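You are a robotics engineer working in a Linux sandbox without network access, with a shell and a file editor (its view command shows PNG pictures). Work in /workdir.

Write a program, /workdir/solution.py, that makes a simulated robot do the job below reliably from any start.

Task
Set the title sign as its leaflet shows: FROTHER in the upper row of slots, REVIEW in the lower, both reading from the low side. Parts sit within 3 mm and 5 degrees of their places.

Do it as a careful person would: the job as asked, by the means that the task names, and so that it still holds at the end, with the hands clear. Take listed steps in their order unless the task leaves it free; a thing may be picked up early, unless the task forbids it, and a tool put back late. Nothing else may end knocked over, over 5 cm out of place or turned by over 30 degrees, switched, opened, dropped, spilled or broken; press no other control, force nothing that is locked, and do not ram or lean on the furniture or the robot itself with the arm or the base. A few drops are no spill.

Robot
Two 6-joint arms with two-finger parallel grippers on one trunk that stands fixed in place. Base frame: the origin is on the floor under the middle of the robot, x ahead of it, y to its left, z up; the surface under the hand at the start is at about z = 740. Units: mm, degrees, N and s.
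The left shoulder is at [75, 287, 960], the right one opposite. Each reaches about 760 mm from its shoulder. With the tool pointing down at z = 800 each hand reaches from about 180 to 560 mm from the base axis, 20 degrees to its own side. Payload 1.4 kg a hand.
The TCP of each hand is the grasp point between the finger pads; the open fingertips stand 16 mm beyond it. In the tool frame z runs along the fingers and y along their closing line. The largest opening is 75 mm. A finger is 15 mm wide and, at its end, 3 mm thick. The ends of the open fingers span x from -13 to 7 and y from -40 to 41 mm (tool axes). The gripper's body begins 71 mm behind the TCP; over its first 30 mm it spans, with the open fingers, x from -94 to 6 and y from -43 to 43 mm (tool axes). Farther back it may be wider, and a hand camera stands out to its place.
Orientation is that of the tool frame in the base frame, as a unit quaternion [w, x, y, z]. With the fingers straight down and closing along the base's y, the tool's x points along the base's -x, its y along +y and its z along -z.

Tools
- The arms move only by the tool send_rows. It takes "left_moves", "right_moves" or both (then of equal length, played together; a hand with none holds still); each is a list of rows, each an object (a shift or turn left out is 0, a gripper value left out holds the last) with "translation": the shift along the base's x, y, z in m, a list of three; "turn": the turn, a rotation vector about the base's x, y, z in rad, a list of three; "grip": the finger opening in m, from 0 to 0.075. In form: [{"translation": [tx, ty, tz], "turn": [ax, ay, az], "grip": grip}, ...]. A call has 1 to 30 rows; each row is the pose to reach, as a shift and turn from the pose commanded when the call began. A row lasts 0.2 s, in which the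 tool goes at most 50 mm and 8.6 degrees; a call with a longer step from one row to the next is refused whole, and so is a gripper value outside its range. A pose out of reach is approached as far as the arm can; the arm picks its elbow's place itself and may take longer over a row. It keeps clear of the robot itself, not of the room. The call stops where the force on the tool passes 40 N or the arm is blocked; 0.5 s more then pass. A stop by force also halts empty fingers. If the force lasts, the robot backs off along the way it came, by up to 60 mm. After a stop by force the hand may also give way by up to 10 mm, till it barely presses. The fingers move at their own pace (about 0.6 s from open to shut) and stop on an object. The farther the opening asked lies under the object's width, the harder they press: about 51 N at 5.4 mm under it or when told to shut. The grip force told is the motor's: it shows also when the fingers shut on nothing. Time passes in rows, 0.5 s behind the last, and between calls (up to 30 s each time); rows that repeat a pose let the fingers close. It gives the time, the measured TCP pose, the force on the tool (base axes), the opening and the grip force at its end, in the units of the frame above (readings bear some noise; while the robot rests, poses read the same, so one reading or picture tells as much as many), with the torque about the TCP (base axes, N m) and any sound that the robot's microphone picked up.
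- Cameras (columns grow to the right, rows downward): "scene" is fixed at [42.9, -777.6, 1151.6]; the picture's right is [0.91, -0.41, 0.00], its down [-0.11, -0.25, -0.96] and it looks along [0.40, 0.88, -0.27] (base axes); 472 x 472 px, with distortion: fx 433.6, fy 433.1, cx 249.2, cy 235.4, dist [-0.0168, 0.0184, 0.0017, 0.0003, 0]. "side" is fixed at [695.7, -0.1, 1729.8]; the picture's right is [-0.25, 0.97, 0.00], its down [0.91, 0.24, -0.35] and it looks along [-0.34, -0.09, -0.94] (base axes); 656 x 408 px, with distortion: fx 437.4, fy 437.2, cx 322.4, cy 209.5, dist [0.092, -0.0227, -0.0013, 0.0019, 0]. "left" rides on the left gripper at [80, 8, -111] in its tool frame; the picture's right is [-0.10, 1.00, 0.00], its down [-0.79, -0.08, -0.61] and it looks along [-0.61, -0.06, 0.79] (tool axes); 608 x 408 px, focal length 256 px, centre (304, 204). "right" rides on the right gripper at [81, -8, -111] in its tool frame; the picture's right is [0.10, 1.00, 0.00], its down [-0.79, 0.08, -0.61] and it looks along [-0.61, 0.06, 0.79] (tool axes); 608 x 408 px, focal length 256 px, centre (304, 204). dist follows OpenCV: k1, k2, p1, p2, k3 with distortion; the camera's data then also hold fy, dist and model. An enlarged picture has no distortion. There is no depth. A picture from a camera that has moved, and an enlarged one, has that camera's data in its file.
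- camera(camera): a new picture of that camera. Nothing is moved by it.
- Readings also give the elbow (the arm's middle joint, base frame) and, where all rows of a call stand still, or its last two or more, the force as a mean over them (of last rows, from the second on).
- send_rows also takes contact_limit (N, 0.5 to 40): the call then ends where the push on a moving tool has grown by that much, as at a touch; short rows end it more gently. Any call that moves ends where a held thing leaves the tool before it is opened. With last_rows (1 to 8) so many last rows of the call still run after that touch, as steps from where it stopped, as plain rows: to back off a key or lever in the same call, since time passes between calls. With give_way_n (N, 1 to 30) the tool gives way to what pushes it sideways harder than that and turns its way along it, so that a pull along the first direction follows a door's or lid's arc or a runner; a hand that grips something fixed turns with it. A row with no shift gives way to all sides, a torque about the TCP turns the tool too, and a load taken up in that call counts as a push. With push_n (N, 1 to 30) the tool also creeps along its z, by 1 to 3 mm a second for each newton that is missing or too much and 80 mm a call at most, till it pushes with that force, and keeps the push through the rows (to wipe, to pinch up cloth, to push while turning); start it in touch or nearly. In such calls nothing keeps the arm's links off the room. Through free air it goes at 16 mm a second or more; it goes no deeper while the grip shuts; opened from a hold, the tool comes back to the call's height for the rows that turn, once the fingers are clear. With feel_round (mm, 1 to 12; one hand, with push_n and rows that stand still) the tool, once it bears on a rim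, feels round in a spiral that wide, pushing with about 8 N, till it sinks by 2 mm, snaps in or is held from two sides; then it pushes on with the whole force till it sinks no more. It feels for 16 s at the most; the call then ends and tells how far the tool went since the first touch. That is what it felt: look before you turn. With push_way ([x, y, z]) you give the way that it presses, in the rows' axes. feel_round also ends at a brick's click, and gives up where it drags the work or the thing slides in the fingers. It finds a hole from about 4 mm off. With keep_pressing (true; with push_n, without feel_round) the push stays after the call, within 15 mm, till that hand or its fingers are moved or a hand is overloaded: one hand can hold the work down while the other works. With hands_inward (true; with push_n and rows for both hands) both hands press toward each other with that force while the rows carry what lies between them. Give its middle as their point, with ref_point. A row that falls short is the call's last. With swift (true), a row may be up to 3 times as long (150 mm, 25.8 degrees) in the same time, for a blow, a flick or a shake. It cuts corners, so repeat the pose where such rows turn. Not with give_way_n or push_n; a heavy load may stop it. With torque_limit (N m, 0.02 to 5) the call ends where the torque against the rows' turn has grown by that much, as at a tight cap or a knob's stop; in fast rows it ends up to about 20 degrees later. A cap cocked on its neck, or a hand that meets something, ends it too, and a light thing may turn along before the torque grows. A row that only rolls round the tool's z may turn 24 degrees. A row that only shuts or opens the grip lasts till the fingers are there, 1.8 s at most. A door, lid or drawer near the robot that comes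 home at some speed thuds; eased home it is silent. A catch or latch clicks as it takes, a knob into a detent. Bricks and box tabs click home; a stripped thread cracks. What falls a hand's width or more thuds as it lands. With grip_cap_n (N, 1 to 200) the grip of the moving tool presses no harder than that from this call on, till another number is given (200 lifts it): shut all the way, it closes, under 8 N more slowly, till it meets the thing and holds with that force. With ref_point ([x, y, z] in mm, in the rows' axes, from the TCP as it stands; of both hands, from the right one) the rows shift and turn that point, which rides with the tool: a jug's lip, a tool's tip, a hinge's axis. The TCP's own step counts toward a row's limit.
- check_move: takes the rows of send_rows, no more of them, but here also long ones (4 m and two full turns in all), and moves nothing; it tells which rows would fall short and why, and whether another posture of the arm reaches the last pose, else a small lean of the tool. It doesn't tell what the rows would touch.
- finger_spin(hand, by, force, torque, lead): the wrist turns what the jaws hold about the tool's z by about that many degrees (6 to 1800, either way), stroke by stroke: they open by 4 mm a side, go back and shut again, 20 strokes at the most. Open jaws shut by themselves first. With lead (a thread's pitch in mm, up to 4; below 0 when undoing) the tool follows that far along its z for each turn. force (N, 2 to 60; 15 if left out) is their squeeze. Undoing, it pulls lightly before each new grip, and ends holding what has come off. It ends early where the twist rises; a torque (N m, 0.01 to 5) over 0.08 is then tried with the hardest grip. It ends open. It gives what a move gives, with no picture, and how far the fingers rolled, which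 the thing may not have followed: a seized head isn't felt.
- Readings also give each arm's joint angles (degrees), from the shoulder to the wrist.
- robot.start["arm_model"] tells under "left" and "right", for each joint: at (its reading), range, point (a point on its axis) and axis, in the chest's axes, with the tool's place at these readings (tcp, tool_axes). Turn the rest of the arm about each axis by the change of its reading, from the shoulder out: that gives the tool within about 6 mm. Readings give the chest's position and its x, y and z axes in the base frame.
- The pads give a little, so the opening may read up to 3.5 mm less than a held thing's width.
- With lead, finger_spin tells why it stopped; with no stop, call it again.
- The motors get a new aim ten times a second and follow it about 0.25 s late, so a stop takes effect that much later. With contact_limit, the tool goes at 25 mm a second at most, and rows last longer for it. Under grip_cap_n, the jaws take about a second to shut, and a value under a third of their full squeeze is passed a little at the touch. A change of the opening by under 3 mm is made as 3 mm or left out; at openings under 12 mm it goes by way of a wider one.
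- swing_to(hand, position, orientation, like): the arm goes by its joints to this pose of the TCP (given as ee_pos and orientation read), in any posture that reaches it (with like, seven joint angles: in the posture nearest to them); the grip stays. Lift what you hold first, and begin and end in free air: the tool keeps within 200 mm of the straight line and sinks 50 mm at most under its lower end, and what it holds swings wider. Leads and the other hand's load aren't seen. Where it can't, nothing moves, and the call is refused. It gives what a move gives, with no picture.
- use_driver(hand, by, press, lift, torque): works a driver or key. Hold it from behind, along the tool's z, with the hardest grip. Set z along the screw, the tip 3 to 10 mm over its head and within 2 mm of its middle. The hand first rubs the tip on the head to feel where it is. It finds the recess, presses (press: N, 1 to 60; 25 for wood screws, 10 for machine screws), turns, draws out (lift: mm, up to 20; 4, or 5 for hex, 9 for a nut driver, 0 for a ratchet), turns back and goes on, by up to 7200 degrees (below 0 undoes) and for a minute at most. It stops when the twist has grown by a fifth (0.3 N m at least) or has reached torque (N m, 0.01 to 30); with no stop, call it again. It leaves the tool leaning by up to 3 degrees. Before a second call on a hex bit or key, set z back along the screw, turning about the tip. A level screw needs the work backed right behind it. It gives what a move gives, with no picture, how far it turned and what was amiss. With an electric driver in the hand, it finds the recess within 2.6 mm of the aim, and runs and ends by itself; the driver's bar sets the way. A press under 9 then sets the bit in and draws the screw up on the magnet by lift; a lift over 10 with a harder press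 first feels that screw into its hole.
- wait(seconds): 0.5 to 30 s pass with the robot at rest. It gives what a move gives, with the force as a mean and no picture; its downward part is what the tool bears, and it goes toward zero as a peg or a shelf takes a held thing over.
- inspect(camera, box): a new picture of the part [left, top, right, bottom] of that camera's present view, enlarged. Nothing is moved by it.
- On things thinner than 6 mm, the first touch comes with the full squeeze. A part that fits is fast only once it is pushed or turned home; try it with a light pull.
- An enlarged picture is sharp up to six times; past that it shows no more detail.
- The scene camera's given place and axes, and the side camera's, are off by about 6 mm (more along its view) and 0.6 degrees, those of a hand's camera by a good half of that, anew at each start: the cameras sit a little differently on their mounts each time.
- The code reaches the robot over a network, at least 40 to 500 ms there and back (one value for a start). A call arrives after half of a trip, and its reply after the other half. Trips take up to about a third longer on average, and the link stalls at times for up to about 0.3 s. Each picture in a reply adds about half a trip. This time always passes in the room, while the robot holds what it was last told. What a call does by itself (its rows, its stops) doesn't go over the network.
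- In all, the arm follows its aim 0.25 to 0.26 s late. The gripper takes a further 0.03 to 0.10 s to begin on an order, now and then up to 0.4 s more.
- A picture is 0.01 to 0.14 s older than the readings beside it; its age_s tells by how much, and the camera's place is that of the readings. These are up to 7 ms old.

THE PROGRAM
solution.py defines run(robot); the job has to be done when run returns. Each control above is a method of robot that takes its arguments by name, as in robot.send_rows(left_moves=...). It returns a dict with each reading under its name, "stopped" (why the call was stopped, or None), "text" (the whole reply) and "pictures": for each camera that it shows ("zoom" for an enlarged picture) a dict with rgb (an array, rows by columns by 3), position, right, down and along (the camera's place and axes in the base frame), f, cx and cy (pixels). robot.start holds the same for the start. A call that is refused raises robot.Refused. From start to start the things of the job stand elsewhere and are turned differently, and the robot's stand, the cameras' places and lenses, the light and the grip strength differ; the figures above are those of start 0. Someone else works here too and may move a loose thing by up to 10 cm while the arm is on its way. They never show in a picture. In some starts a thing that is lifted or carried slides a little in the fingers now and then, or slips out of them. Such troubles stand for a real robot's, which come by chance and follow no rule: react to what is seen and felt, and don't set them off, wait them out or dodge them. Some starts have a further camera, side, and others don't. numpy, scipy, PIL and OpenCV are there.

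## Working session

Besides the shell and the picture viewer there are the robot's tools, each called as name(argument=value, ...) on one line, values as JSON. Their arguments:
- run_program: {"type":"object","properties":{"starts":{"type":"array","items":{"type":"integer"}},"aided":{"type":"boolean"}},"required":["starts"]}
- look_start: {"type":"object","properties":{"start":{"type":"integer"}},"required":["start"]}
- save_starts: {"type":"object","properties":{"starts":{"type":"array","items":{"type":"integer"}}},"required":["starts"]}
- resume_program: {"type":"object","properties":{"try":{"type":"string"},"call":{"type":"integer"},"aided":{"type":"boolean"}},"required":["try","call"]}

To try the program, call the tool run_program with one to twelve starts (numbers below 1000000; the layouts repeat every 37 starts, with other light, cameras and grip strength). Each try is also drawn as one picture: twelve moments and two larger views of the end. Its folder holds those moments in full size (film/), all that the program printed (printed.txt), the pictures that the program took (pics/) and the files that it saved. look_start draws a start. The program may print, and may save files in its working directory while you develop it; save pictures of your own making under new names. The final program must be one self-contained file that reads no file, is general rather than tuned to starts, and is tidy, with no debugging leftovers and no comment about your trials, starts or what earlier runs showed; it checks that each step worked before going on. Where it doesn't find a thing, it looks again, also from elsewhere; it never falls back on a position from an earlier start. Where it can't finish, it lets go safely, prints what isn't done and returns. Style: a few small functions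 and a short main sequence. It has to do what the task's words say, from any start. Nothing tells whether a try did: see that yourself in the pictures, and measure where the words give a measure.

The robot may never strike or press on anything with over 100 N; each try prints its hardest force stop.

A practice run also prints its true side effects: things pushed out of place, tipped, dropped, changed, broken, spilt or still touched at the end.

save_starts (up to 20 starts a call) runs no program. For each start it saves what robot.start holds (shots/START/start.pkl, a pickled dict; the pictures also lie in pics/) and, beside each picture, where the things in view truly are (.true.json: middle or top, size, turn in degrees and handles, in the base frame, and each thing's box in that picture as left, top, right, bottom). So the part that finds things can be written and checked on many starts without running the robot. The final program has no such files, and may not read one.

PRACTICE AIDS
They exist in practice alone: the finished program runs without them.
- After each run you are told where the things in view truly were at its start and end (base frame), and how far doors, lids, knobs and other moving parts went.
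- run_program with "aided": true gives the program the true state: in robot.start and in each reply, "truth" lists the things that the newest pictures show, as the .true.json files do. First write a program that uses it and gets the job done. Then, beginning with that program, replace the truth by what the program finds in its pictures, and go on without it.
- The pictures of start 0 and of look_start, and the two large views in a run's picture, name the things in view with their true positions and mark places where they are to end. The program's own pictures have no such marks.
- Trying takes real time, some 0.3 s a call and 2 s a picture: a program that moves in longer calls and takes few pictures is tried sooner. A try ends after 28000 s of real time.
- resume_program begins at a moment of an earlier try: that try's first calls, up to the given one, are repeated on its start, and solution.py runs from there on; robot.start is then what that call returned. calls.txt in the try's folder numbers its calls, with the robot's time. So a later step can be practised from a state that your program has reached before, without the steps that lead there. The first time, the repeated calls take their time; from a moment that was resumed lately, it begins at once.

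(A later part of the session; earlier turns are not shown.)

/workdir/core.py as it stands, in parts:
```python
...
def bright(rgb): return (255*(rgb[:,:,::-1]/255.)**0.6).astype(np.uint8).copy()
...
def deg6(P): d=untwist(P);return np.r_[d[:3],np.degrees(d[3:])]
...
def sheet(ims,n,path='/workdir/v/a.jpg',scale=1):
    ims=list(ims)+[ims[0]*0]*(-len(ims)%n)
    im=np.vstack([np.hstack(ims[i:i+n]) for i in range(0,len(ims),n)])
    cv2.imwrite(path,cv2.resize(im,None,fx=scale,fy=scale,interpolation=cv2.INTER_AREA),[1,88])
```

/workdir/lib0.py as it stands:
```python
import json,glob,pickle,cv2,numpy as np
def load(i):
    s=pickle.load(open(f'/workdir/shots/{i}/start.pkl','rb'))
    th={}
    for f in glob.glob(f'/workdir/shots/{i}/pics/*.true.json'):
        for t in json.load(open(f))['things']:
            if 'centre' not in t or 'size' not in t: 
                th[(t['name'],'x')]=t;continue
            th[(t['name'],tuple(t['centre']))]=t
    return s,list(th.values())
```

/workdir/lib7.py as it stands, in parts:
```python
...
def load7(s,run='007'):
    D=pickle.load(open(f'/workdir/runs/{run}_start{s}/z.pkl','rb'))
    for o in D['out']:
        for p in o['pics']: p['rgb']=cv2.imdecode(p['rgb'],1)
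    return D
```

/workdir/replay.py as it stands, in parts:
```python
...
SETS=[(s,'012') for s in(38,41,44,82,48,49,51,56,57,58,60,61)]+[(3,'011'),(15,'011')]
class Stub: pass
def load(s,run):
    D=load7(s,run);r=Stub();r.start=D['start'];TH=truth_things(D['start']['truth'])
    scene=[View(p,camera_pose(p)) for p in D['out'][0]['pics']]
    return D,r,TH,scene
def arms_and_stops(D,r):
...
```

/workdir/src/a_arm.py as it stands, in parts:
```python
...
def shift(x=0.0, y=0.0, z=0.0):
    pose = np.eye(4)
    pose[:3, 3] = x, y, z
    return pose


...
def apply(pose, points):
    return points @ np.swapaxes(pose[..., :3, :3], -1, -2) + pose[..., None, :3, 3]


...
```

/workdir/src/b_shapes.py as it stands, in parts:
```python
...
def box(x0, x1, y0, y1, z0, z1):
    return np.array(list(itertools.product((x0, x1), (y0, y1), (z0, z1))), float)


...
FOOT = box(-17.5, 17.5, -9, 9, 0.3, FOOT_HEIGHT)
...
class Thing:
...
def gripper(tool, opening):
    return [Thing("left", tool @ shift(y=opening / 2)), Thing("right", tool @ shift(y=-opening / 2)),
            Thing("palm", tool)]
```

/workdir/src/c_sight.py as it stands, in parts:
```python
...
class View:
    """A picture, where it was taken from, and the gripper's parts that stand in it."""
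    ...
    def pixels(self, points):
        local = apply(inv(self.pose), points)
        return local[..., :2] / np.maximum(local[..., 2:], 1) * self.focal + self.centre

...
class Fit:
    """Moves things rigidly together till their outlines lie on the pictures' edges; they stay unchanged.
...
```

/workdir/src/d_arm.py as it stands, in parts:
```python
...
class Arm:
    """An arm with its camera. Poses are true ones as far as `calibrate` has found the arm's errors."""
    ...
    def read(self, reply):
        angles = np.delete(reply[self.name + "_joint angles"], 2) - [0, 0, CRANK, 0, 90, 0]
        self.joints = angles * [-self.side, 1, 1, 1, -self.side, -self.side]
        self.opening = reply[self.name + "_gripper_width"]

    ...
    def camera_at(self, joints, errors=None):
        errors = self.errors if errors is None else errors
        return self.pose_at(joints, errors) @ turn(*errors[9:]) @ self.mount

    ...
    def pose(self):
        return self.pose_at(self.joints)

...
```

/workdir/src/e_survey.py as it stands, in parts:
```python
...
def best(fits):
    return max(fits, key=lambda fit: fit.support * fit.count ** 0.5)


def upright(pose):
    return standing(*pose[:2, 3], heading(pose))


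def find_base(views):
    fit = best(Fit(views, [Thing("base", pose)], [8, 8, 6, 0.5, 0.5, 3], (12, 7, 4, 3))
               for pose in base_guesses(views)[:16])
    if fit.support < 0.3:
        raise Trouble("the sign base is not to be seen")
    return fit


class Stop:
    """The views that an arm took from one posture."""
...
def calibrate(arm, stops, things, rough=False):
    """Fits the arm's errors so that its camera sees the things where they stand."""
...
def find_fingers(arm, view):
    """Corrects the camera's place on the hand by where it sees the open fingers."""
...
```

```bash
cd /workdir; cat src/c_sight.py src/d_arm.py
```

```text
# ---------------------------------------------------------------- fitting shapes to pictures

class View:
    """A picture, where it was taken from, and the gripper's parts that stand in it."""

    def __init__(self, picture, pose, hand=()):
        self.rgb, self.pose, self.focal = picture["rgb"], pose, picture["f"]
        self.centre = np.array([picture["cx"], picture["cy"]]) - 0.5
        self.hand = [(part.name, inv(pose) @ part.pose) for part in hand]
        smooth = cv2.GaussianBlur(self.rgb.astype(np.float32), (0, 0), 0.8)
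        light = 8 * (cv2.blur(smooth.mean(2), (21, 21))[..., None] + 20)
        self.slopes = [cv2.Sobel(smooth, -1, 1, 0) / light, cv2.Sobel(smooth, -1, 0, 1) / light]
        self.grain = np.median(norm(self.slopes[0][::4, ::4], axis=2))

    def pixels(self, points):
        local = apply(inv(self.pose), points)
        return local[..., :2] / np.maximum(local[..., 2:], 1) * self.focal + self.centre

    def flatten(self, image, height, cell=1):
        """The image laid on the map of the table at that height (0 where it doesn't reach)."""
        lens = np.array([[self.focal, 0, self.centre[0]], [0, self.focal, self.centre[1]], [0, 0, 1]])
        plane = np.array([[cell, 0, CORNER[0]], [0, cell, CORNER[1]], [0, 0, TABLE + height], [0, 0, 1]])
        return cv2.warpPerspective(image, lens @ inv(self.pose)[:3] @ plane, (CELLS[1] // cell, CELLS[0] // cell),
                                   flags=cv2.INTER_LINEAR | cv2.WARP_INVERSE_MAP)

    def shows(self, points, others):
        pixels = self.pixels(points)
        shown = ((pixels > 2) & (pixels < np.array(self.rgb.shape[1::-1]) - 3)).all(1)
        for thing in [*others, *[Thing(name, self.pose @ pose) for name, pose in self.hand]]:
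            if shown.any():
                into = inv(thing.pose)
                shown[shown] = ~thing.shape.hides(apply(into, points[shown]), (into @ self.pose)[:3, 3])
        return shown


def camera_pose(picture):
    u, _, v = np.linalg.svd(np.column_stack([picture["right"], picture["down"], picture["along"]]))
    pose = shift(*picture["position"])
    pose[:3, :3] = u @ v
    return pose


def sample(image, pixels):
    grid = pixels.astype(np.float32).reshape(len(pixels), -1, 2)
    values = cv2.remap(image, grid, None, cv2.INTER_LINEAR, borderMode=cv2.BORDER_REPLICATE)
    return values.reshape(*pixels.shape[:-1], *image.shape[2:])


def outline(view, thing, others=()):
    """Points on the thing's visible edges, their pixels, and the edges' normals in the picture."""
    points, ways = thing.shape.facing((inv(thing.pose) @ view.pose)[:3, 3])
    points, ahead = apply(thing.pose, points), apply(thing.pose, points + ways)
    shown = view.shows(points, [thing] + [t for t in others if t is not thing])
    pixels = view.pixels(points[shown])
    ways = view.pixels(ahead[shown]) - pixels
    return points[shown], pixels, ways[:, ::-1] * [1, -1] / norm(ways, axis=1, keepdims=True)


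def edges_across(view, pixels, normals, reach):
    """Offsets (px) and strengths (0 to 1) of the picture's edges along each normal."""
    steps, ways = np.arange(-reach - 1, reach + 2), normals[:, ::-1] * [1, -1]
    grid = (pixels[:, None] + steps[:, None] * normals[:, None])[:, :, None] + [[-1.5], [0], [1.5]] * ways[:, None, None]
    slope_x, slope_y = (sample(slope, grid).mean(2) for slope in view.slopes)
    across, along = (norm(slope_x * d[:, None, :1] + slope_y * d[:, None, 1:], axis=2) for d in (normals, ways))
    before, here, after = across[:, :-2], across[:, 1:-1], across[:, 2:]
    contrast = np.maximum(here - 1.5 * along[:, 1:-1] - view.grain, 0) * ((here > before) & (here >= after))
    nudge = np.clip((before - after) / (2 * (before - 2 * here + after) - 1e-9), -0.5, 0.5)
    return steps[1:-1] + nudge, contrast / (contrast + 0.02)


def edge_terms(view, thing, others, pivot, reach):
    """For each outline point: nearby edges, and its motion (px) per twist of the thing about the pivot."""
    points, pixels, normals = outline(view, thing, others)
    if not len(points):
        return np.zeros((0, 2 * reach + 1)), np.zeros((0, 2 * reach + 1)), np.zeros((0, 6))
    local = apply(inv(view.pose), points)
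    pull = np.c_[normals, -(normals * local[:, :2]).sum(1) / local[:, 2]] * view.focal / local[:, 2:]
    pull = pull @ (inv(pivot) @ view.pose)[:3, :3].T
    return *edges_across(view, pixels, normals, reach), np.c_[pull, np.cross(apply(inv(pivot), points), pull)]


class Fit:
    """Moves things rigidly together till their outlines lie on the pictures' edges; they stay unchanged.

    `spread` tells how far (mm, degrees) they may be off in the first one's frame. `move` is the
    motion found, `pose` the first one's new pose, and `support` the mean strength of the edges met.
    """

    def __init__(self, views, things, spread, reaches=(8, 5, 3), others=()):
        prior = np.diag(np.r_[spread[:3], np.radians(spread[3:])] ** -2.0)
        self.move, self.pose = np.eye(4), things[0].pose
        others = [thing for thing in others if thing not in things]
        for reach in reaches:
            moved = [Thing(thing.name, self.move @ thing.pose) for thing in things]
            terms = [edge_terms(view, thing, moved + others, self.pose, reach) for view in views for thing in moved]
            offsets, strengths, motion = map(np.concatenate, zip(*terms))
            so_far, step = untwist(inv(things[0].pose) @ self.pose), np.zeros(6)
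            for width in np.geomspace(reach / 2, max(reach / 5, 0.7), 6):
                weights = strengths * np.exp(-0.5 * ((offsets - (motion @ step)[:, None]) / width) ** 2)
                weights /= (weights.sum(1, keepdims=True) + 0.15) * (2 * width) ** 2
                self.certainty = motion.T * weights.sum(1) @ motion
                step = np.linalg.solve(self.certainty + prior, motion.T @ (weights * offsets).sum(1) - prior @ so_far)
            self.pose = self.pose @ twist(step)
            self.move = self.pose @ inv(things[0].pose)
        met = (strengths * np.exp(-0.5 * (offsets - (motion @ step)[:, None]) ** 2)).max(1)
        self.count, self.support = len(met), met.sum() / (len(met) + 10)


def edge_maps(rgb, shrink):
    """Reduced maps, one for each of eight directions, that stand out where the picture has such edges."""
    small = cv2.resize(np.log(rgb + np.float32(20)), None, fx=1 / shrink, fy=1 / shrink, interpolation=cv2.INTER_AREA)
    slope_x, slope_y = cv2.Sobel(small, -1, 1, 0) / 8, cv2.Sobel(small, -1, 0, 1) / 8
    maps = []
    for angle in np.arange(8, dtype=np.float32) * np.float32(np.pi / 8):
        across, along = (norm(slope_x * np.cos(a) + slope_y * np.sin(a), axis=2) for a in (angle, angle + np.pi / 2))
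        contrast = np.maximum(across - 1.5 * along, 0)
        strength = contrast / (contrast + 0.03)
        maps.append(cv2.GaussianBlur(strength, (0, 0), 0.8) - cv2.GaussianBlur(strength, (0, 0), 5))
    return np.array(maps)


def direction_bins(normals):
    return np.round(np.arctan2(normals[:, 1], normals[:, 0]) * 8 / np.pi).astype(int) % 8


def rough_moves(views, things, degrees):
    """Motions of the things that may make up for a camera aimed that far off, the likeliest first."""
    camera, shrink = views[0].pose, max(2, round(views[0].focal / 170))
    span = int(views[0].focal * np.radians(degrees) / shrink)
    maps = [np.pad(edge_maps(view.rgb, shrink), ((0, 0), (span, span + 1), (span, span + 1))) for view in views]
    ray = (inv(camera) @ things[0].pose)[:3, 3]
    ray, found = ray / norm(ray), []
    for roll, depth in itertools.product(np.radians(degrees) * np.linspace(-0.5, 0.5, 5), (-12, 0, 12)):
        change = twist(np.r_[depth * ray, roll * ray])
        moved = [Thing(thing.name, camera @ change @ inv(camera) @ thing.pose) for thing in things]
        votes = np.zeros((2 * span + 1, 2 * span + 1), np.float32)
        for (view, edges), thing in itertools.product(zip(views, maps), moved):
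            _, pixels, normals = outline(view, thing)
            for (x, y), direction in zip(((pixels + 0.5) / shrink).astype(int), direction_bins(normals)):
                votes += edges[direction, y:y + 2 * span + 1, x:x + 2 * span + 1]
        y, x = np.unravel_index(votes.argmax(), votes.shape)
        aim = ray + np.array([x - span, y - span, 0]) * shrink * ray[2] / views[0].focal
        found.append((votes.max(), camera @ twist(np.r_[0, 0, 0, np.cross(ray, aim / norm(aim))]) @ change @ inv(camera)))
    return [move for _, move in sorted(found, key=lambda pair: -pair[0])]


# ---------------------------------------------------------------- the arms

FRICTION = np.array([0.22, 0.85, 0.35, 0.33, 0.13, 0.17])  # degrees by which a moving joint trails its aim
PICTURE = np.array([608, 408])


class Arm:
    """An arm with its camera. Poses are true ones as far as `calibrate` has found the arm's errors."""

    def __init__(self, robot, name):
        self.robot, self.name, self.side = robot, name, 1 if name == "left" else -1
        self.shoulder = np.array([60.0, 300.0 * self.side, 0.0]) + robot.start["chest position"]
        self.errors = np.zeros(12)  # joint offsets, shift of the shoulder, turn of the camera about the TCP
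        self.read(robot.start)
        self.aim, self.way = self.joints, np.zeros(6)
        self.full = robot.start["pictures"][name]
        self.mount = inv(forward(self.shoulder, self.joints)) @ camera_pose(self.full)
        self.rest = inverse(self.shoulder, pointing([380, 360 * self.side, 1090], 10 * self.side, 40))

    def read(self, reply):
        angles = np.delete(reply[self.name + "_joint angles"], 2) - [0, 0, CRANK, 0, 90, 0]
        self.joints = angles * [-self.side, 1, 1, 1, -self.side, -self.side]
        self.opening = reply[self.name + "_gripper_width"]

    def pose_at(self, joints, errors=None):
        errors = self.errors if errors is None else errors
        return forward(self.shoulder + errors[6:9], joints + errors[:6])

    def camera_at(self, joints, errors=None):
        errors = self.errors if errors is None else errors
        return self.pose_at(joints, errors) @ turn(*errors[9:]) @ self.mount

    @property
    def pose(self):
        return self.pose_at(self.joints)

    def solve(self, poses):
        return inverse(self.shoulder + self.errors[6:9], poses) - self.errors[:6]

    def slack(self, poses):
        return slack(self.solve(poses))

    def send(self, aims, grip=None, **options):
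        for first in range(0, len(aims), 30):
            start = forward(self.shoulder, self.aim)
            poses = [forward(self.shoulder, aim) for aim in aims[first:first + 30]]
            rows = [dict(translation=list((pose - start)[:3, 3] / 1000), turn=list(untwist(pose @ inv(start))[3:]),
                         **({} if grip is None else dict(grip=grip / 1000))) for pose in poses]
            reply = self.robot.send_rows(**{self.name + "_moves": rows}, **options)
            self.read(reply)
            self.aim = aims[first + len(rows) - 1]
            if reply["stopped"]:
                self.regain()
                raise Trouble(f"the {self.name} arm was stopped: {reply['stopped']}")

    def regain(self):
        """After a stop the commanded pose is unknown, so command a known one just above."""
        self.aim, self.way = self.solve(self.above(self.pose, 10)), np.zeros(6)
        pose = forward(self.shoulder, self.aim)
        x, y, z, w = Rotation.from_matrix(pose[:3, :3]).as_quat()
        self.read(self.robot.swing_to(hand=self.name, position=list(pose[:3, 3]), orientation=[w, x, y, z]))

    def drive(self, path, step=35, grip=None, bias=0.0):
        """Follows joint positions at `step` mm a row, with each aim ahead by the joint's friction."""
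        aims = []
        for a, b in zip([self.joints, *path], path):
            fine = [forward(self.shoulder, a + (b - a) * part) for part in np.linspace(0, 1, 9)]
            moves = np.array([untwist(inv(p) @ q) for p, q in zip(fine, fine[1:])])
            count = int(8 * max(norm(moves[:, :3], axis=1).max() / step, norm(moves[:, 3:], axis=1).max() / 0.11)) + 1
            for i in range(count):
                self.way = np.clip(self.way + (b - a) / count / (0.3 * FRICTION), -1, 1)
                aims.append(a + (b - a) * (i + 1) / count + FRICTION * self.way + bias)
        self.send(aims + aims[-1:], grip)

    def glide(self, *poses, step=12):
        """Moves straight through the poses, making up for how far the joints now stand off their aims."""
        line = [p for a, b in zip([self.pose, *poses], poses) for p in blend(a, b, int(distance(a, b) / step) + 1)]
        path = self.solve(np.array(line))
        if slack(path).min() < -9:
            raise Trouble(f"the {self.name} arm can't reach")
        self.drive(list(path), step, bias=0.7 * np.clip(self.aim - self.joints - FRICTION * self.way, -1, 1))

    def grip(self, opening, force=200):
        self.send([self.aim] * 2, opening, grip_cap_n=force)

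    def above(self, pose, height):
        """The pose raised by `height`, and leant outward as far as it takes to stay in reach."""
        out = pose[:3, 3] - self.shoulder
        axis = np.array([out[1], -out[0], 0]) / norm(out[:2])
        poses = np.array([shift(*pose[:3, 3] + [0, 0, height]) @ turn(*lean * axis) @ shift(*-pose[:3, 3]) @ pose
                          for lean in range(0, 41, 2)])
        return poses[np.minimum(self.slack(poses), 1).argmax()]

    def look(self, points=None, area=None):
        """An enlarged view of the points, or of an area of the full picture."""
        camera = self.camera_at(self.joints)
        if area is None:
            local = apply(inv(camera), points)
            pixels = local[:, :2] / np.maximum(local[:, 2:], 20) * self.full["f"] + PICTURE / 2
            size = PICTURE * np.clip((np.ptp(pixels, axis=0) / PICTURE).max() + 0.06, 0.25, 1)
            corner = np.clip((pixels.min(0) + pixels.max(0) - size) / 2, 0, PICTURE - size)
            area = [*corner, *corner + size]
        picture = self.robot.inspect(camera=self.name, box=[int(n) for n in area])["pictures"]["zoom"]
        return View(picture, camera, gripper(camera @ inv(self.mount), self.opening))


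def distance(a, b):
    return norm((a - b)[:3, 3])
```

```bash
cd /workdir; cat src/e_survey.py src/f_plan.py src/dev_survey2.py; cat core.py replay.py t18.py
```

```text
# ---------------------------------------------------------------- finding the base, calibrating the arms

def base_guesses(views, cell=3, span=60):
    """Poses at which the base's level edges match the pictures of one camera, the likeliest first."""
    levels, maps = np.array([0, ROWS[1][2], ROWS[0][2]]), []
    for level in levels:
        cover = sum(view.flatten(np.ones(view.rgb.shape[:2], np.float32), level) for view in views)
        flat = sum(view.flatten(view.rgb.astype(np.float32), level) for view in views) / (cover[..., None] + 1e-3)
        inside = cv2.erode(cv2.resize(np.minimum(cover, 1), None, fx=1 / cell, fy=1 / cell), np.ones((5, 5)))
        maps.append(np.pad(edge_maps(flat, cell) * inside, ((0, 0), (span, span), (span, span))))
    shape, (rows, columns), found = SHAPES["base"], np.array(CELLS) // cell, []
    for yaw in np.arange(0, 360, 2):
        eye = (inv(standing(550, 0, yaw)) @ views[0].pose)[:3, 3]
        points, ways = (a[::2] for a in shape.facing(eye))
        off = abs(points[:, 2:] - levels)
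        keep = (off.min(1) < 0.5) & ~shape.hides(points, eye)
        spots = np.round(apply(turn(z=yaw), points[keep])[:, :2] / cell).astype(int) + span
        votes = np.zeros((rows, columns), np.float32)
        for level, direction, (x, y) in zip(off[keep].argmin(1), direction_bins(apply(turn(z=yaw + 90), ways[keep])), spots):
            votes += maps[level][direction, y:y + rows, x:x + columns]
        y, x = np.unravel_index(votes.argmax(), votes.shape)
        found.append((votes.max(), standing(*CORNER + cell * np.array([x, y]) + 1, yaw)))
    return [pose for _, pose in sorted(found, key=lambda pair: -pair[0])]


def best(fits):
    return max(fits, key=lambda fit: fit.support * fit.count ** 0.5)


def upright(pose):
    return standing(*pose[:2, 3], heading(pose))


def find_base(views):
    fit = best(Fit(views, [Thing("base", pose)], [8, 8, 6, 0.5, 0.5, 3], (12, 7, 4, 3))
               for pose in base_guesses(views)[:16])
    if fit.support < 0.3:
        raise Trouble("the sign base is not to be seen")
    return fit


class Stop:
    """The views that an arm took from one posture."""

    def __init__(self, arm, views):
        self.arm, self.joints, self.views = arm, arm.joints, views

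    def put(self, camera):
        for view in self.views:
            view.pose = camera


def calibrate(arm, stops, things, rough=False):
    """Fits the arm's errors so that its camera sees the things where they stand."""
    anchor, sightings = things[0].pose, []
    for stop in stops:
        stop.put(arm.camera_at(stop.joints))
        if rough:
            fit = best(Fit(stop.views, [Thing("base", move @ anchor)], [20, 20, 20, 4, 4, 4])
                       for move in rough_moves(stop.views, things, 10)[:4])
        else:
            fit = Fit(stop.views, things, [5, 5, 5, 1, 1, 1], (10, 6, 4, 3))
        if fit.support > 0.45 and fit.count > 200:
            doubt = inv(fit.certainty + 1e-6 * np.eye(6)) + np.diag([1.5, 1.5, 1.5, 0.004, 0.004, 0.004]) ** 2
            sightings.append((stop.joints, inv(stop.views[0].pose) @ fit.pose, np.linalg.cholesky(inv(doubt)).T))
    if len(sightings) < 3:
        raise Trouble(f"the {arm.name} camera doesn't find the sign base")
    usual = np.array([1, 1.2, 1, 3, 3, 3, 20, 15, 4, 0.3, 0.3, 0.3])

    def misfit(scaled):
        return np.concatenate([weigh @ untwist(inv(anchor) @ arm.camera_at(joints, scaled * usual) @ seen)
                               for joints, seen, weigh in sightings] + [scaled])

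    start = least_squares(misfit, arm.errors / usual, loss="soft_l1").x
    arm.errors = least_squares(misfit, start, loss="cauchy", f_scale=2).x * usual
    for stop in stops:
        stop.put(arm.camera_at(stop.joints))


def find_fingers(arm, view):
    """Corrects the camera's place on the hand by where it sees the open fingers."""
    tool, view.hand = view.pose @ inv(arm.mount), []
    hands = [gripper(tool @ shift(x, 0, z), arm.opening) for x in (-5, 0, 5) for z in (-8, -2, 4)]
    fit = best(Fit([view], hand[:2], [3, 3, 4, 0.3, 0.3, 0.3], (16, 10, 6, 4, 3), hand) for hand in hands)
    if fit.support > 0.38:
        arm.mount = inv(fit.pose @ shift(y=-arm.opening / 2)) @ view.pose
    return fit.support > 0.38


# ---------------------------------------------------------------- room for the hand

def skin(corners, spacing):
    """Points all over the faces of a block given by eight corners in the order of box()."""
    cube = corners.reshape(2, 2, 2, 3)
    counts = [int(np.ceil(norm(np.diff(cube, axis=a), axis=-1).max() / spacing)) + 1 for a in range(3)]
    parts = np.stack(np.meshgrid(*[np.linspace(0, 1, n) for n in counts], indexing="ij"), -1).reshape(-1, 3)
    parts = parts[((parts == 0) | (parts == 1)).any(1)]
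    return np.einsum("ni,nj,nk,ijkc->nc", *np.stack([1 - parts.T, parts.T], -1), cube)


FINGER_SKIN = np.vstack([skin(np.stack([piece[:8:2], piece[8::2]], 1), 5) for piece in SHAPES["left"].pieces])
BODY_SKIN = np.vstack([skin(block, 11) for block in (
    box(-98, 16, -52, 52, -104, -68), box(-80, -8, -36, 36, -230, -104), box(-12, 80, -12, 12, -138, -116),
    apply(shift(88, 0, -121) @ turn(y=-37), box(-16, 16, -25, 25, -16, 16)))])


def hand_skin(opening):
    finger = FINGER_SKIN + [0, opening / 2, 0]
    return np.vstack([finger, finger * [1, -1, 1], BODY_SKIN])


def height_map(things):
    heights = np.zeros(CELLS, np.uint8)
    blocks = [(thing.pose, block) for thing in things for block in outer_blocks(thing)]
    for corners in sorted((apply(*block) for block in blocks), key=lambda corners: corners[:, 2].max()):
        shadow = cv2.convexHull(np.round(corners[:, :2] - CORNER).astype(np.int32))
        cv2.fillConvexPoly(heights, shadow, int(corners[:, 2].max() - TABLE))
    return heights


def outer_blocks(thing):
    if thing.name == "base":
        return [box(-156, 156, -45, 5, 0, 22), box(-156, 156, 5, 45, 0, 82)]
    half = thing.shape.corners[8:, 0].max()
    return [FOOT, box(-half, half, -6, 6, 0, LETTER_HEIGHT)]


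class Room:
    """Tells how much room points have when they come straight down to their places."""
    MARGINS = (0, 1, 2, 4, 7, 10)

    def __init__(self, heights):
        self.maps = [cv2.dilate(heights, cv2.getStructuringElement(cv2.MORPH_ELLIPSE, (2 * m + 1,) * 2))
                     for m in self.MARGINS]

    def around(self, poses, points):
        """The widest margin (mm) that the points keep at each pose; -1 where they collide."""
        placed = apply(poses, points)
        x, y = np.moveaxis(np.clip(np.round(placed[..., :2] - CORNER), 0, np.array(CELLS[::-1]) - 1).astype(int), -1, 0)
        free = [(placed[..., 2] - TABLE - m > heights[y, x]).all(-1) for m, heights in zip(self.MARGINS, self.maps)]
        return np.array([-1, *self.MARGINS])[np.sum(free, 0)]


# ---------------------------------------------------------------- grasps

GRIP_HEIGHTS = dict(O=43, R=49, H=54, V=60, W=60)  # where a letter is widest; the top bar for the others


def grasps(name):
    """Rows of (the tool in the letter's frame, width, tilt): across the letter's width, then its faces."""
    width = 2 * SHAPES[name].corners[8:, 0].max()
    kinds = [(azimuth, width, GRIP_HEIGHTS.get(name, 57)) for azimuth in (90, -90)] + [(0, 12, 46), (180, 12, 46)]
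    return [(pointing([0, 0, height], azimuth, tilt) @ shift(3, 0, -6), across, tilt)
            for azimuth, across, height in kinds for tilt in range(-20, 71, 3)]

import pickle
def viewpoint(arm, target, azimuth, elevation, reach):
    changes = itertools.product(range(-40, 41, 10), range(-15, 16, 5), range(-150, 151, 30))
    for turned, raised, farther in sorted(changes, key=lambda c: norm(np.divide(c, [1, 0.6, 5]))):
        pose = (pointing(target, azimuth + turned, 73 - elevation - raised) @ turn(y=-17) @ shift(z=-reach - farther)
                @ turn(y=17) @ shift(-80, 0, 111))
        joints = arm.solve(pose)
        if slack(joints) > 6 and pose[2, 3] > 930 and joints[2] < 125 and abs(joints[0]) < 75:
            return joints,(turned,raised,farther)
    return None,None
def jpg(p):
    p['rgb']=cv2.imencode('.jpg',p['rgb'],[1,97,cv2.IMWRITE_JPEG_SAMPLING_FACTOR,cv2.IMWRITE_JPEG_SAMPLING_FACTOR_444])[1];return p
def run(robot):
    arms=[Arm(robot,h) for h in('left','right')];out=[];truth={}
    def note(r):
        for t in r.get('truth',[]):
            if 'centre' in t: truth[t['name'],tuple(t['centre'])]=t
    def zoom(cam,box):
        r=robot.inspect(camera=cam,box=[int(b) for b in box]);note(r);return jpg(r['pictures']['zoom'])
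    note(robot.start)
    bx,by,_=[t for t in robot.start['truth'] if 'sign base' in t['name']][0]['centre']
    for a in arms: a.drive([a.rest],grip=75)
    pic=robot.start['pictures']['scene'];c=apply(inv(camera_pose(pic)),box(200,750,-430,280,740,820));px=c[:,:2]/c[:,2:]*pic['f']+[pic['cx'],pic['cy']]
    lo=np.clip(px.min(0),0,472);hi=np.clip(px.max(0),0,472);S=160
    xs,ys=[np.linspace(min(l,472-S),max(h-S,0),int(np.ceil((h-l)/S))) for l,h in zip(lo,hi)]
    out.append(dict(tag='scene',pics=[zoom('scene',[x,y,x+S,y+S]) for y in ys for x in xs]))
    for a in arms:
        for k,(x,az,el,dist) in enumerate([(bx-70,0,48,400),(320,15,62,380),(330,65,48,400),(bx-110,45,42,400),(bx-100,90,48,400),(bx+70,85,45,430),(bx+40,30,50,380)]):
            q,d=viewpoint(a,[x,by,770],-az*a.side,el,dist)
            if q is None: print('none',a.name,k);continue
            try: a.drive([q],grip=None if k==0 else 0)
            except Trouble as e: print(e)
            if abs(a.joints-q).max()>3: print('short',a.name,k,(a.joints-q).round())
            if k==0:
                out.append(dict(tag='fingers',name=a.name,pics=[zoom(a.name,[182,150,426,313])],q=a.joints,w=a.opening))
                a.grip(0)
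            out.append(dict(tag='hand',k=k,d=d,name=a.name,pics=[zoom(a.name,[x,0,x+304,204]) for x in(0,304)],q=a.joints,goal=q,w=a.opening))
        a.drive([a.rest])
    st=dict(robot.start);st['pictures']={k:{**v,'rgb':None} for k,v in st['pictures'].items()};st['truth']=list(truth.values())
    pickle.dump(dict(out=out,start=st),open('z.pkl','wb'))
import glob,os,sys
_skip=os.environ.get('UPTO','z')
for _f in sorted(glob.glob('/workdir/src/?_*.py')):
    if os.path.basename(_f)[0]<=_skip: exec(compile(open(_f).read(),_f,'exec'))
np.set_printoptions(precision=2,suppress=True,linewidth=200)
def bright(rgb): return (255*(rgb[:,:,::-1]/255.)**0.6).astype(np.uint8).copy()
def draw(v,things,others=(),im=None,col=(0,0,255),r=10):
    if im is None: im=bright(v.rgb)
    for t in things:
        for x,y in outline(v,t,list(others)+list(things))[1]: cv2.circle(im,(int(x*16),int(y*16)),r,col,-1,cv2.LINE_AA,4)
    return im
def deg6(P): d=untwist(P);return np.r_[d[:3],np.degrees(d[3:])]
def truth_things(truth):
    out=[]
    for t in truth:
        if 'centre' not in t: continue
        if 'sign base' in t['name']: out.insert(0,Thing('base',standing(*t['centre'][:2],t['yaw'])))
        elif 'letter block' in t['name']: out.append(Thing(t['name'][0].upper(),standing(*t['centre'][:2],t['yaw'])))
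    return out
def sheet(ims,n,path='/workdir/v/a.jpg',scale=1):
    ims=list(ims)+[ims[0]*0]*(-len(ims)%n)
    im=np.vstack([np.hstack(ims[i:i+n]) for i in range(0,len(ims),n)])
    cv2.imwrite(path,cv2.resize(im,None,fx=scale,fy=scale,interpolation=cv2.INTER_AREA),[1,88])
from core import *
from lib7 import load7
import time,pickle
SETS=[(s,'012') for s in(38,41,44,82,48,49,51,56,57,58,60,61)]+[(3,'011'),(15,'011')]
class Stub: pass
def load(s,run):
    D=load7(s,run);r=Stub();r.start=D['start'];TH=truth_things(D['start']['truth'])
    scene=[View(p,camera_pose(p)) for p in D['out'][0]['pics']]
    return D,r,TH,scene
def arms_and_stops(D,r):
    arms=[Arm(r,n) for n in('left','right')];stops=[]
    for a in arms:
        for o in D['out']:
            if o.get('name')!=a.name: continue
            a.joints,a.opening=o['q'],o['w'];cam=a.camera_at(a.joints)
            V=[View(p,cam,gripper(cam@inv(a.mount),a.opening)) for p in o['pics']]
            if o['tag']=='fingers':
                if not find_fingers(a,V[0]): print('no fingers')
            else: stops.append(Stop(a,V))
    return arms,stops
from replay import *
C={}
for s,run in SETS:
    D,r,TH,scene=load(s,run);t=time.time()
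    f=find_base(scene);base=Thing('base',upright(f.pose));arms,stops=arms_and_stops(D,r)
    W=base.pose@inv(TH[0].pose);TW=[Thing(x.name,W@x.pose) for x in TH]
    for a in arms:
        S=[x for x in stops if x.arm is a]
        calibrate(a,S,[base],True);calibrate(a,S,[base])
        F=[Fit(x.views,TW[1:],[5,5,5,1,1,1],(10,6,4,3),TW) for x in S]
        E=np.array([[norm((apply(g.move,l.pose[None,:3,3])-l.pose[:3,3])) for l in TW[1:] if any(v.shows(l.pose[None,:3,3],[])[0] for v in x.views)] +[0] for g,x in zip(F,S)],object)
        print(s,a.name[0],a.errors.round(1),np.array([max(e) for e in E]).round(1),'%.2f'%min(g.support for g in F),'%.0fs'%(time.time()-t))
    C[s]=(base.pose,f.pose,[a.errors for a in arms])
pickle.dump(C,open('cal12.pkl','wb'))
```

```bash
cd /workdir; cat lib7.py t20.py t14.py; ls runs shots | head -80
```

```text
import pickle,cv2,numpy as np
def load7(s,run='007'):
    D=pickle.load(open(f'/workdir/runs/{run}_start{s}/z.pkl','rb'))
    for o in D['out']:
        for p in o['pics']: p['rgb']=cv2.imdecode(p['rgb'],1)
    return D
from replay import *
ims=[]
for s,run in SETS:
    D=load7(s,run);r=Stub();r.start=D['start'];line=[]
    for o in D['out']:
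        if o['tag']!='fingers': continue
        a=Arm(r,o['name']);G=gripper(np.eye(4),o['w']);v=View(o['pics'][0],a.mount)
        f=Fit([v],G[:2],[3,3,4,.3,.3,.3],(30,15,8,4,3),G);line.append('%.2f %s'%(f.support,deg6(f.move)[:3]))
        if f.support<.42: ims.append(draw(v,[Thing(t.name,f.move@t.pose) for t in G]))
    print(s,*line)
sheet(ims[:4],2)
from core import *
from lib0 import load
SH=[np.array([60,300.,960]),np.array([60,-300.,960])]
print(len(FINGER_SKIN),len(BODY_SKIN))
for i in range(26):
    s,tr=load(i);TH=truth_things([t for t in tr if 'size' in t]);b=TH[0]
    for t in TH[1:]:
        if t.pose[0,3]<560: continue
        room=Room(height_map([o for o in TH if o is not t]));res=[];near=(-99,)
        for k,(hold,w,tilt) in enumerate(grasps(t.name)):
            P=t.pose@hold
            for a,sh in zip('LR',SH):
                sl=min(slack(inverse(sh,shift(z=dz)@P)) for dz in(0,40,90))
                if sl>-30:
                    m=room.around(P,hand_skin(w+12))
                    if m>=1: near=max(near,(round(sl),a,int(w),tilt))
                    if sl>0: res.append((int(m),a,int(w),tilt))
        ok=[r for r in res if r[0]>=1]
        print(i,t.name,t.pose[:2,3],round(heading(t.pose)),len(res),len(ok),max(ok) if ok else ('NONE',min(res,key=lambda r:r[3]) if res else None,near))
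runs:
003_start8
004_start0
005_start2
006_start0
006_start10
006_start9
007_start0
007_start14
007_start15
007_start16
007_start2
007_start21
007_start8
007_start9
008_start0
008_start45
009_start45
010_start45
011_start15
011_start3
012_start38
012_start41
012_start44
012_start48
012_start49
012_start51
012_start56
012_start57
012_start58
012_start60
012_start61
012_start82

shots:
0
1
10
11
12
13
14
15
16
17
18
19
2
20
21
22
23
24
25
3
4
5
6
7
8
9
```

View /workdir/start0/pics/000_scene.png

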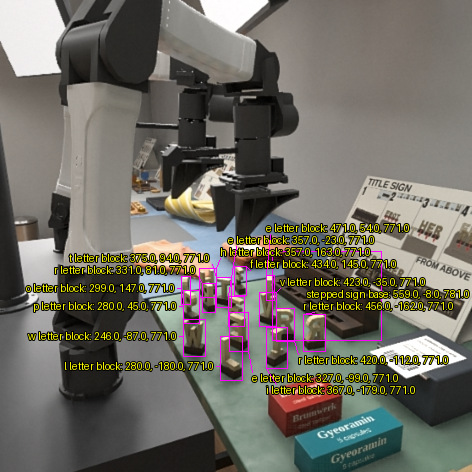

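View /workdir/start0/pics/000_side.png

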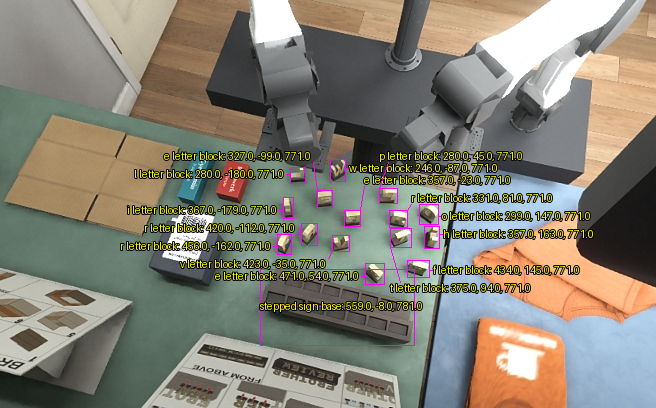

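```bash
cd /workdir; export OMP_NUM_THREADS=1
python - <<'E'
import re
s=open('src/e_survey.py').read()
s=s.replace("""for x in (-5, 0, 5) for z in (-8, -2, 4)]
    fit = best(Fit([view], hand[:2], [3, 3, 4, 0.3, 0.3, 0.3], (16, 10, 6, 4, 3), hand) for hand in hands)""","""for x in (-4, 4) for y in (-4, 0, 4) for z in (-6, 2)]
    fit = best(Fit([view], hand[:2], [3, 3, 4, 0.3, 0.3, 0.3], (20, 12, 7, 4, 3), hand) for hand in hands)""").replace("tool @ shift(x, 0, z)","tool @ shift(x, y, z)")
open('src/e_survey.py','w').write(s)
E
cat > t21.py <<'E'
from replay import *
for s,run in SETS:
    D=load7(s,run);r=Stub();r.start=D['start'];line=[];t=time.time()
    for o in D['out']:
        if o['tag']!='fingers': continue
        a=Arm(r,o['name']);a.opening=o['w'];m=a.mount;v=View(o['pics'][0],a.mount)
        ok=find_fingers(a,v);line.append('%s %s'%(ok,deg6(m@inv(a.mount))))
    print(s,*line,'%.1f'%(time.time()-t))
E
python t21.py
cat > t22.py <<'E'
from replay import *
s=int(sys.argv[1]);D,r,TH,scene=load(s,dict(SETS)[s])
ims=[np.hstack([bright(p['rgb']) for p in o['pics']]) for o in D['out'] if o['tag']=='hand']
print(len(ims),ims[0].shape,[p['rgb'].shape for p in D['out'][0]['pics']])
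sheet([i[::-1,::-1] for i in ims[:14]],2,scale=.62)
E
python t22.py 58
```

```text
38 True [ 4.68  1.41 -3.03 -0.2   0.46 -0.35] True [  5.72  -2.82 -10.42   0.27  -0.07   0.17] 0.8
41 True [ 3.71 -0.75 -3.53  0.05  0.06 -0.09] True [-1.76 -1.73 -0.76 -0.23  0.01  0.04] 0.8
44 True [-0.81  1.   -0.21  0.62 -0.06  0.41] True [ 2.15 -2.09 -3.28 -0.17  0.35 -0.04] 0.9
82 True [-1.17 -2.23  0.15  0.09  0.46 -0.07] True [ 6.64 -3.12 -5.73  0.5   0.01  0.07] 0.8
48 True [ 2.9   4.39 -7.06 -0.02  0.09 -0.17] True [-5.62 -0.06  3.04  0.08 -0.18  0.05] 0.8
49 True [ 1.06 -1.42 -1.69  0.62  0.29 -0.14] True [ 0.23  2.75 -1.1  -0.22  0.44 -0.12] 0.8
51 True [ 0.01 -1.1   3.23  0.24  0.1   0.23] True [-1.29 -0.8  -3.04 -0.52 -0.18 -0.25] 0.8
56 True [-2.67 -0.32 -1.99  0.25  0.17  0.18] True [ 3.43 -0.39 -7.41 -0.17 -0.28  0.18] 0.8
57 True [ 0.23 -4.3  -2.17  0.48  0.45  0.03] True [-4.26  0.85  3.59 -0.22  0.08 -0.32] 0.8
58 True [-0.59 -0.51 -1.9   0.08  0.39  0.23] True [ 1.64  0.75 -2.14 -0.04  0.27 -0.15] 0.8
60 True [ 0.17 -0.53 -1.29 -0.2  -0.63 -0.15] True [10.88  0.49 -7.32  0.39 -0.33 -0.01] 0.8
61 True [-5.63 -4.57  2.46  0.05 -0.31  0.14] True [-2.78  3.23  0.17 -0.4   0.12 -0.13] 0.8
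3 True [ 1.34  0.37  0.8  -0.38  0.4  -0.29] True [-3.21 -0.65  0.91 -0.28  0.14 -0.2 ] 0.8
15 True [ 1.01 -0.21 -3.95  0.69 -0.14  0.2 ] True [ 0.48  1.36  0.34 -0.18 -0.16  0.23] 0.8
14 (408, 1216, 3) [(472, 472, 3), (472, 472, 3), (472, 472, 3), (472, 472, 3), (472, 472, 3), (472, 472, 3)]
```

View /workdir/v/a.jpg

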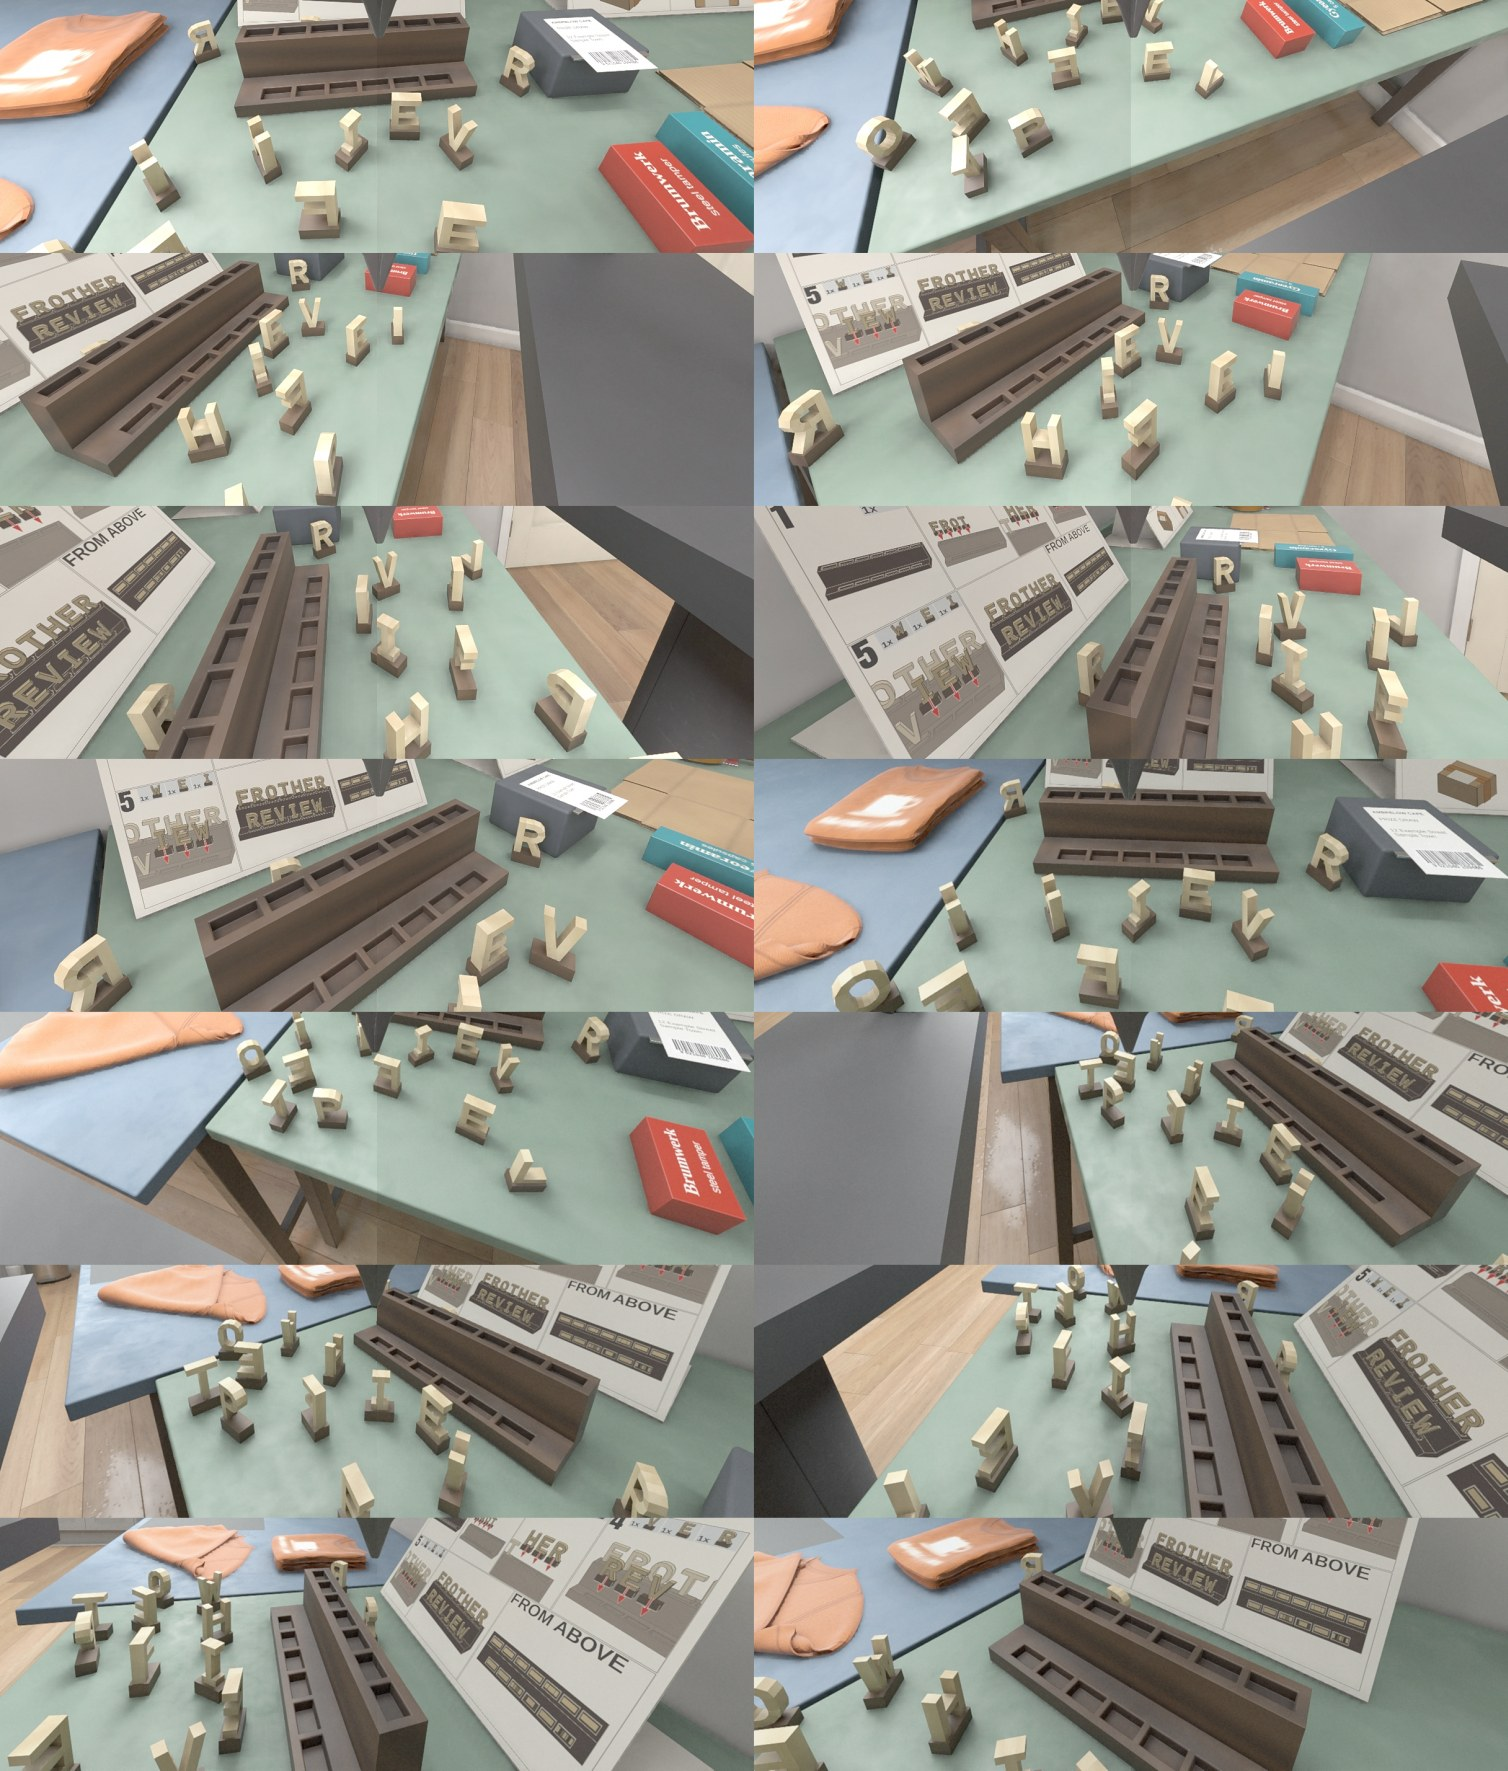

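```bash
cd /workdir; export OMP_NUM_THREADS=1
cat > t18b.py <<'E'
from replay import *
# cache: calibrated arms/stops per set
for s,run in SETS:
    D,r,TH,scene=load(s,run);t=time.time()
    f=find_base(scene);base=Thing('base',upright(f.pose));arms,stops=arms_and_stops(D,r)
    W=base.pose@inv(TH[0].pose);TW=[Thing(x.name,W@x.pose) for x in TH]
    out=[]
    for a in arms:
        S=[x for x in stops if x.arm is a]
        calibrate(a,S,[base],True);calibrate(a,S,[base]);e0=a.errors.copy()
        calibrate(a,S,TW);calibrate(a,S,TW)
        out.append((e0,a.errors.copy(),a.mount))
    pickle.dump((base.pose,f.pose,out),open(f'cache/{s}.pkl','wb'));print(s,'%.0f'%(time.time()-t),end=' ')
E
mkdir -p cache; python t18b.py
cat >> replay.py <<'E'
def cached(s,fine=False):
    """arms, stops, scene views, base, true things (in the base-anchored world)"""
    D,r,TH,scene=load(s,dict(SETS)[s]);bp,fp,out=pickle.load(open(f'/workdir/cache/{s}.pkl','rb'))
    arms=[Arm(r,n) for n in('left','right')];stops=[]
    for a,(e0,e1,m) in zip(arms,out):
        a.errors,a.mount=e1 if fine else e0,m
        for o in D['out']:
            if o.get('name')!=a.name or o['tag']=='fingers': continue
            a.joints,a.opening=o['q'],o['w'];cam=a.camera_at(a.joints)
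            stops.append(Stop(a,[View(p,cam,gripper(cam@inv(a.mount),a.opening)) for p in o['pics']]))
    for v in scene: v.pose=bp@inv(fp)@v.pose
    W=bp@inv(TH[0].pose)
    return arms,stops,scene,Thing('base',bp),[Thing(x.name,W@x.pose) for x in TH]
def mask_of(v,pieces_poses):
    m=np.zeros(v.rgb.shape[:2],np.uint8)
    for P,piece in pieces_poses:
        q=apply(P,piece)
        if apply(inv(v.pose),q)[:,2].min()<5: continue
        cv2.fillConvexPoly(m,cv2.convexHull(np.round(v.pixels(q)*16).clip(-1e6,1e6).astype(np.int32)),1,8,4)
    return m
E
cat > t23.py <<'E'
from replay import *
import matplotlib;matplotlib.use('Agg');import matplotlib.pyplot as plt
fig,ax=plt.subplots(4,6,figsize=(18,11))
for col,s in enumerate((38,44,49,57,60,3)):
    arms,stops,scene,base,TW=cached(s,True)
    for row,views in enumerate(([v for x in stops if x.arm is arms[0] for v in x.views],scene)):
        C={k:[] for k in('other','table','brass')}
        for v in views:
            L=np.log(cv2.GaussianBlur(v.rgb.astype(np.float32),(0,0),1.2)+10);F=np.stack([L[...,0]-L[...,1],L[...,2]-L[...,1],L[...,1]],-1)
            g=mask_of(v,[(t.pose,p) for t in TW[1:] for p in t.shape.pieces[1:]]);f=mask_of(v,[(t.pose,FOOT) for t in TW[1:]]);b=mask_of(v,[(base.pose,p) for p in base.shape.pieces])
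            tb=mask_of(v,[(np.eye(4),box(250,600,-150,150,740,740))]);K=np.ones((5,5))
            al=cv2.dilate(g|f|b,K)
            C['brass'].append(F[(cv2.erode(g,K)>0)&(b==0)]);C['table'].append(F[(tb>0)&(al==0)]);C['other'].append(F[(tb==0)&(cv2.dilate(g,K)==0)])
        for k,c in zip(C,'kgr'):
            X=np.vstack(C[k]);X=X[np.random.randint(len(X),size=4000)]
            ax[2*row,col].plot(X[:,0],X[:,1],c+',');ax[2*row+1,col].plot(X[:,0]-X[:,1],X[:,2],c+',')
        ax[2*row,col].axis([-.4,.4,-.6,.3]);ax[2*row+1,col].axis([-.4,.8,3.5,5.7])
plt.tight_layout();plt.savefig('v/a.png',dpi=90)
E
python t23.py
```

```text
38 12 41 12 44 11 82 12 48 12 49 11 51 11 56 11 57 11 58 11 60 11 61 11 3 11 15 10 Traceback (most recent call last):
  File "/workdir/t23.py", line 2, in <module>
    import matplotlib;matplotlib.use('Agg');import matplotlib.pyplot as plt
    ^^^^^^^^^^^^^^^^^
ModuleNotFoundError: No module named 'matplotlib'
```

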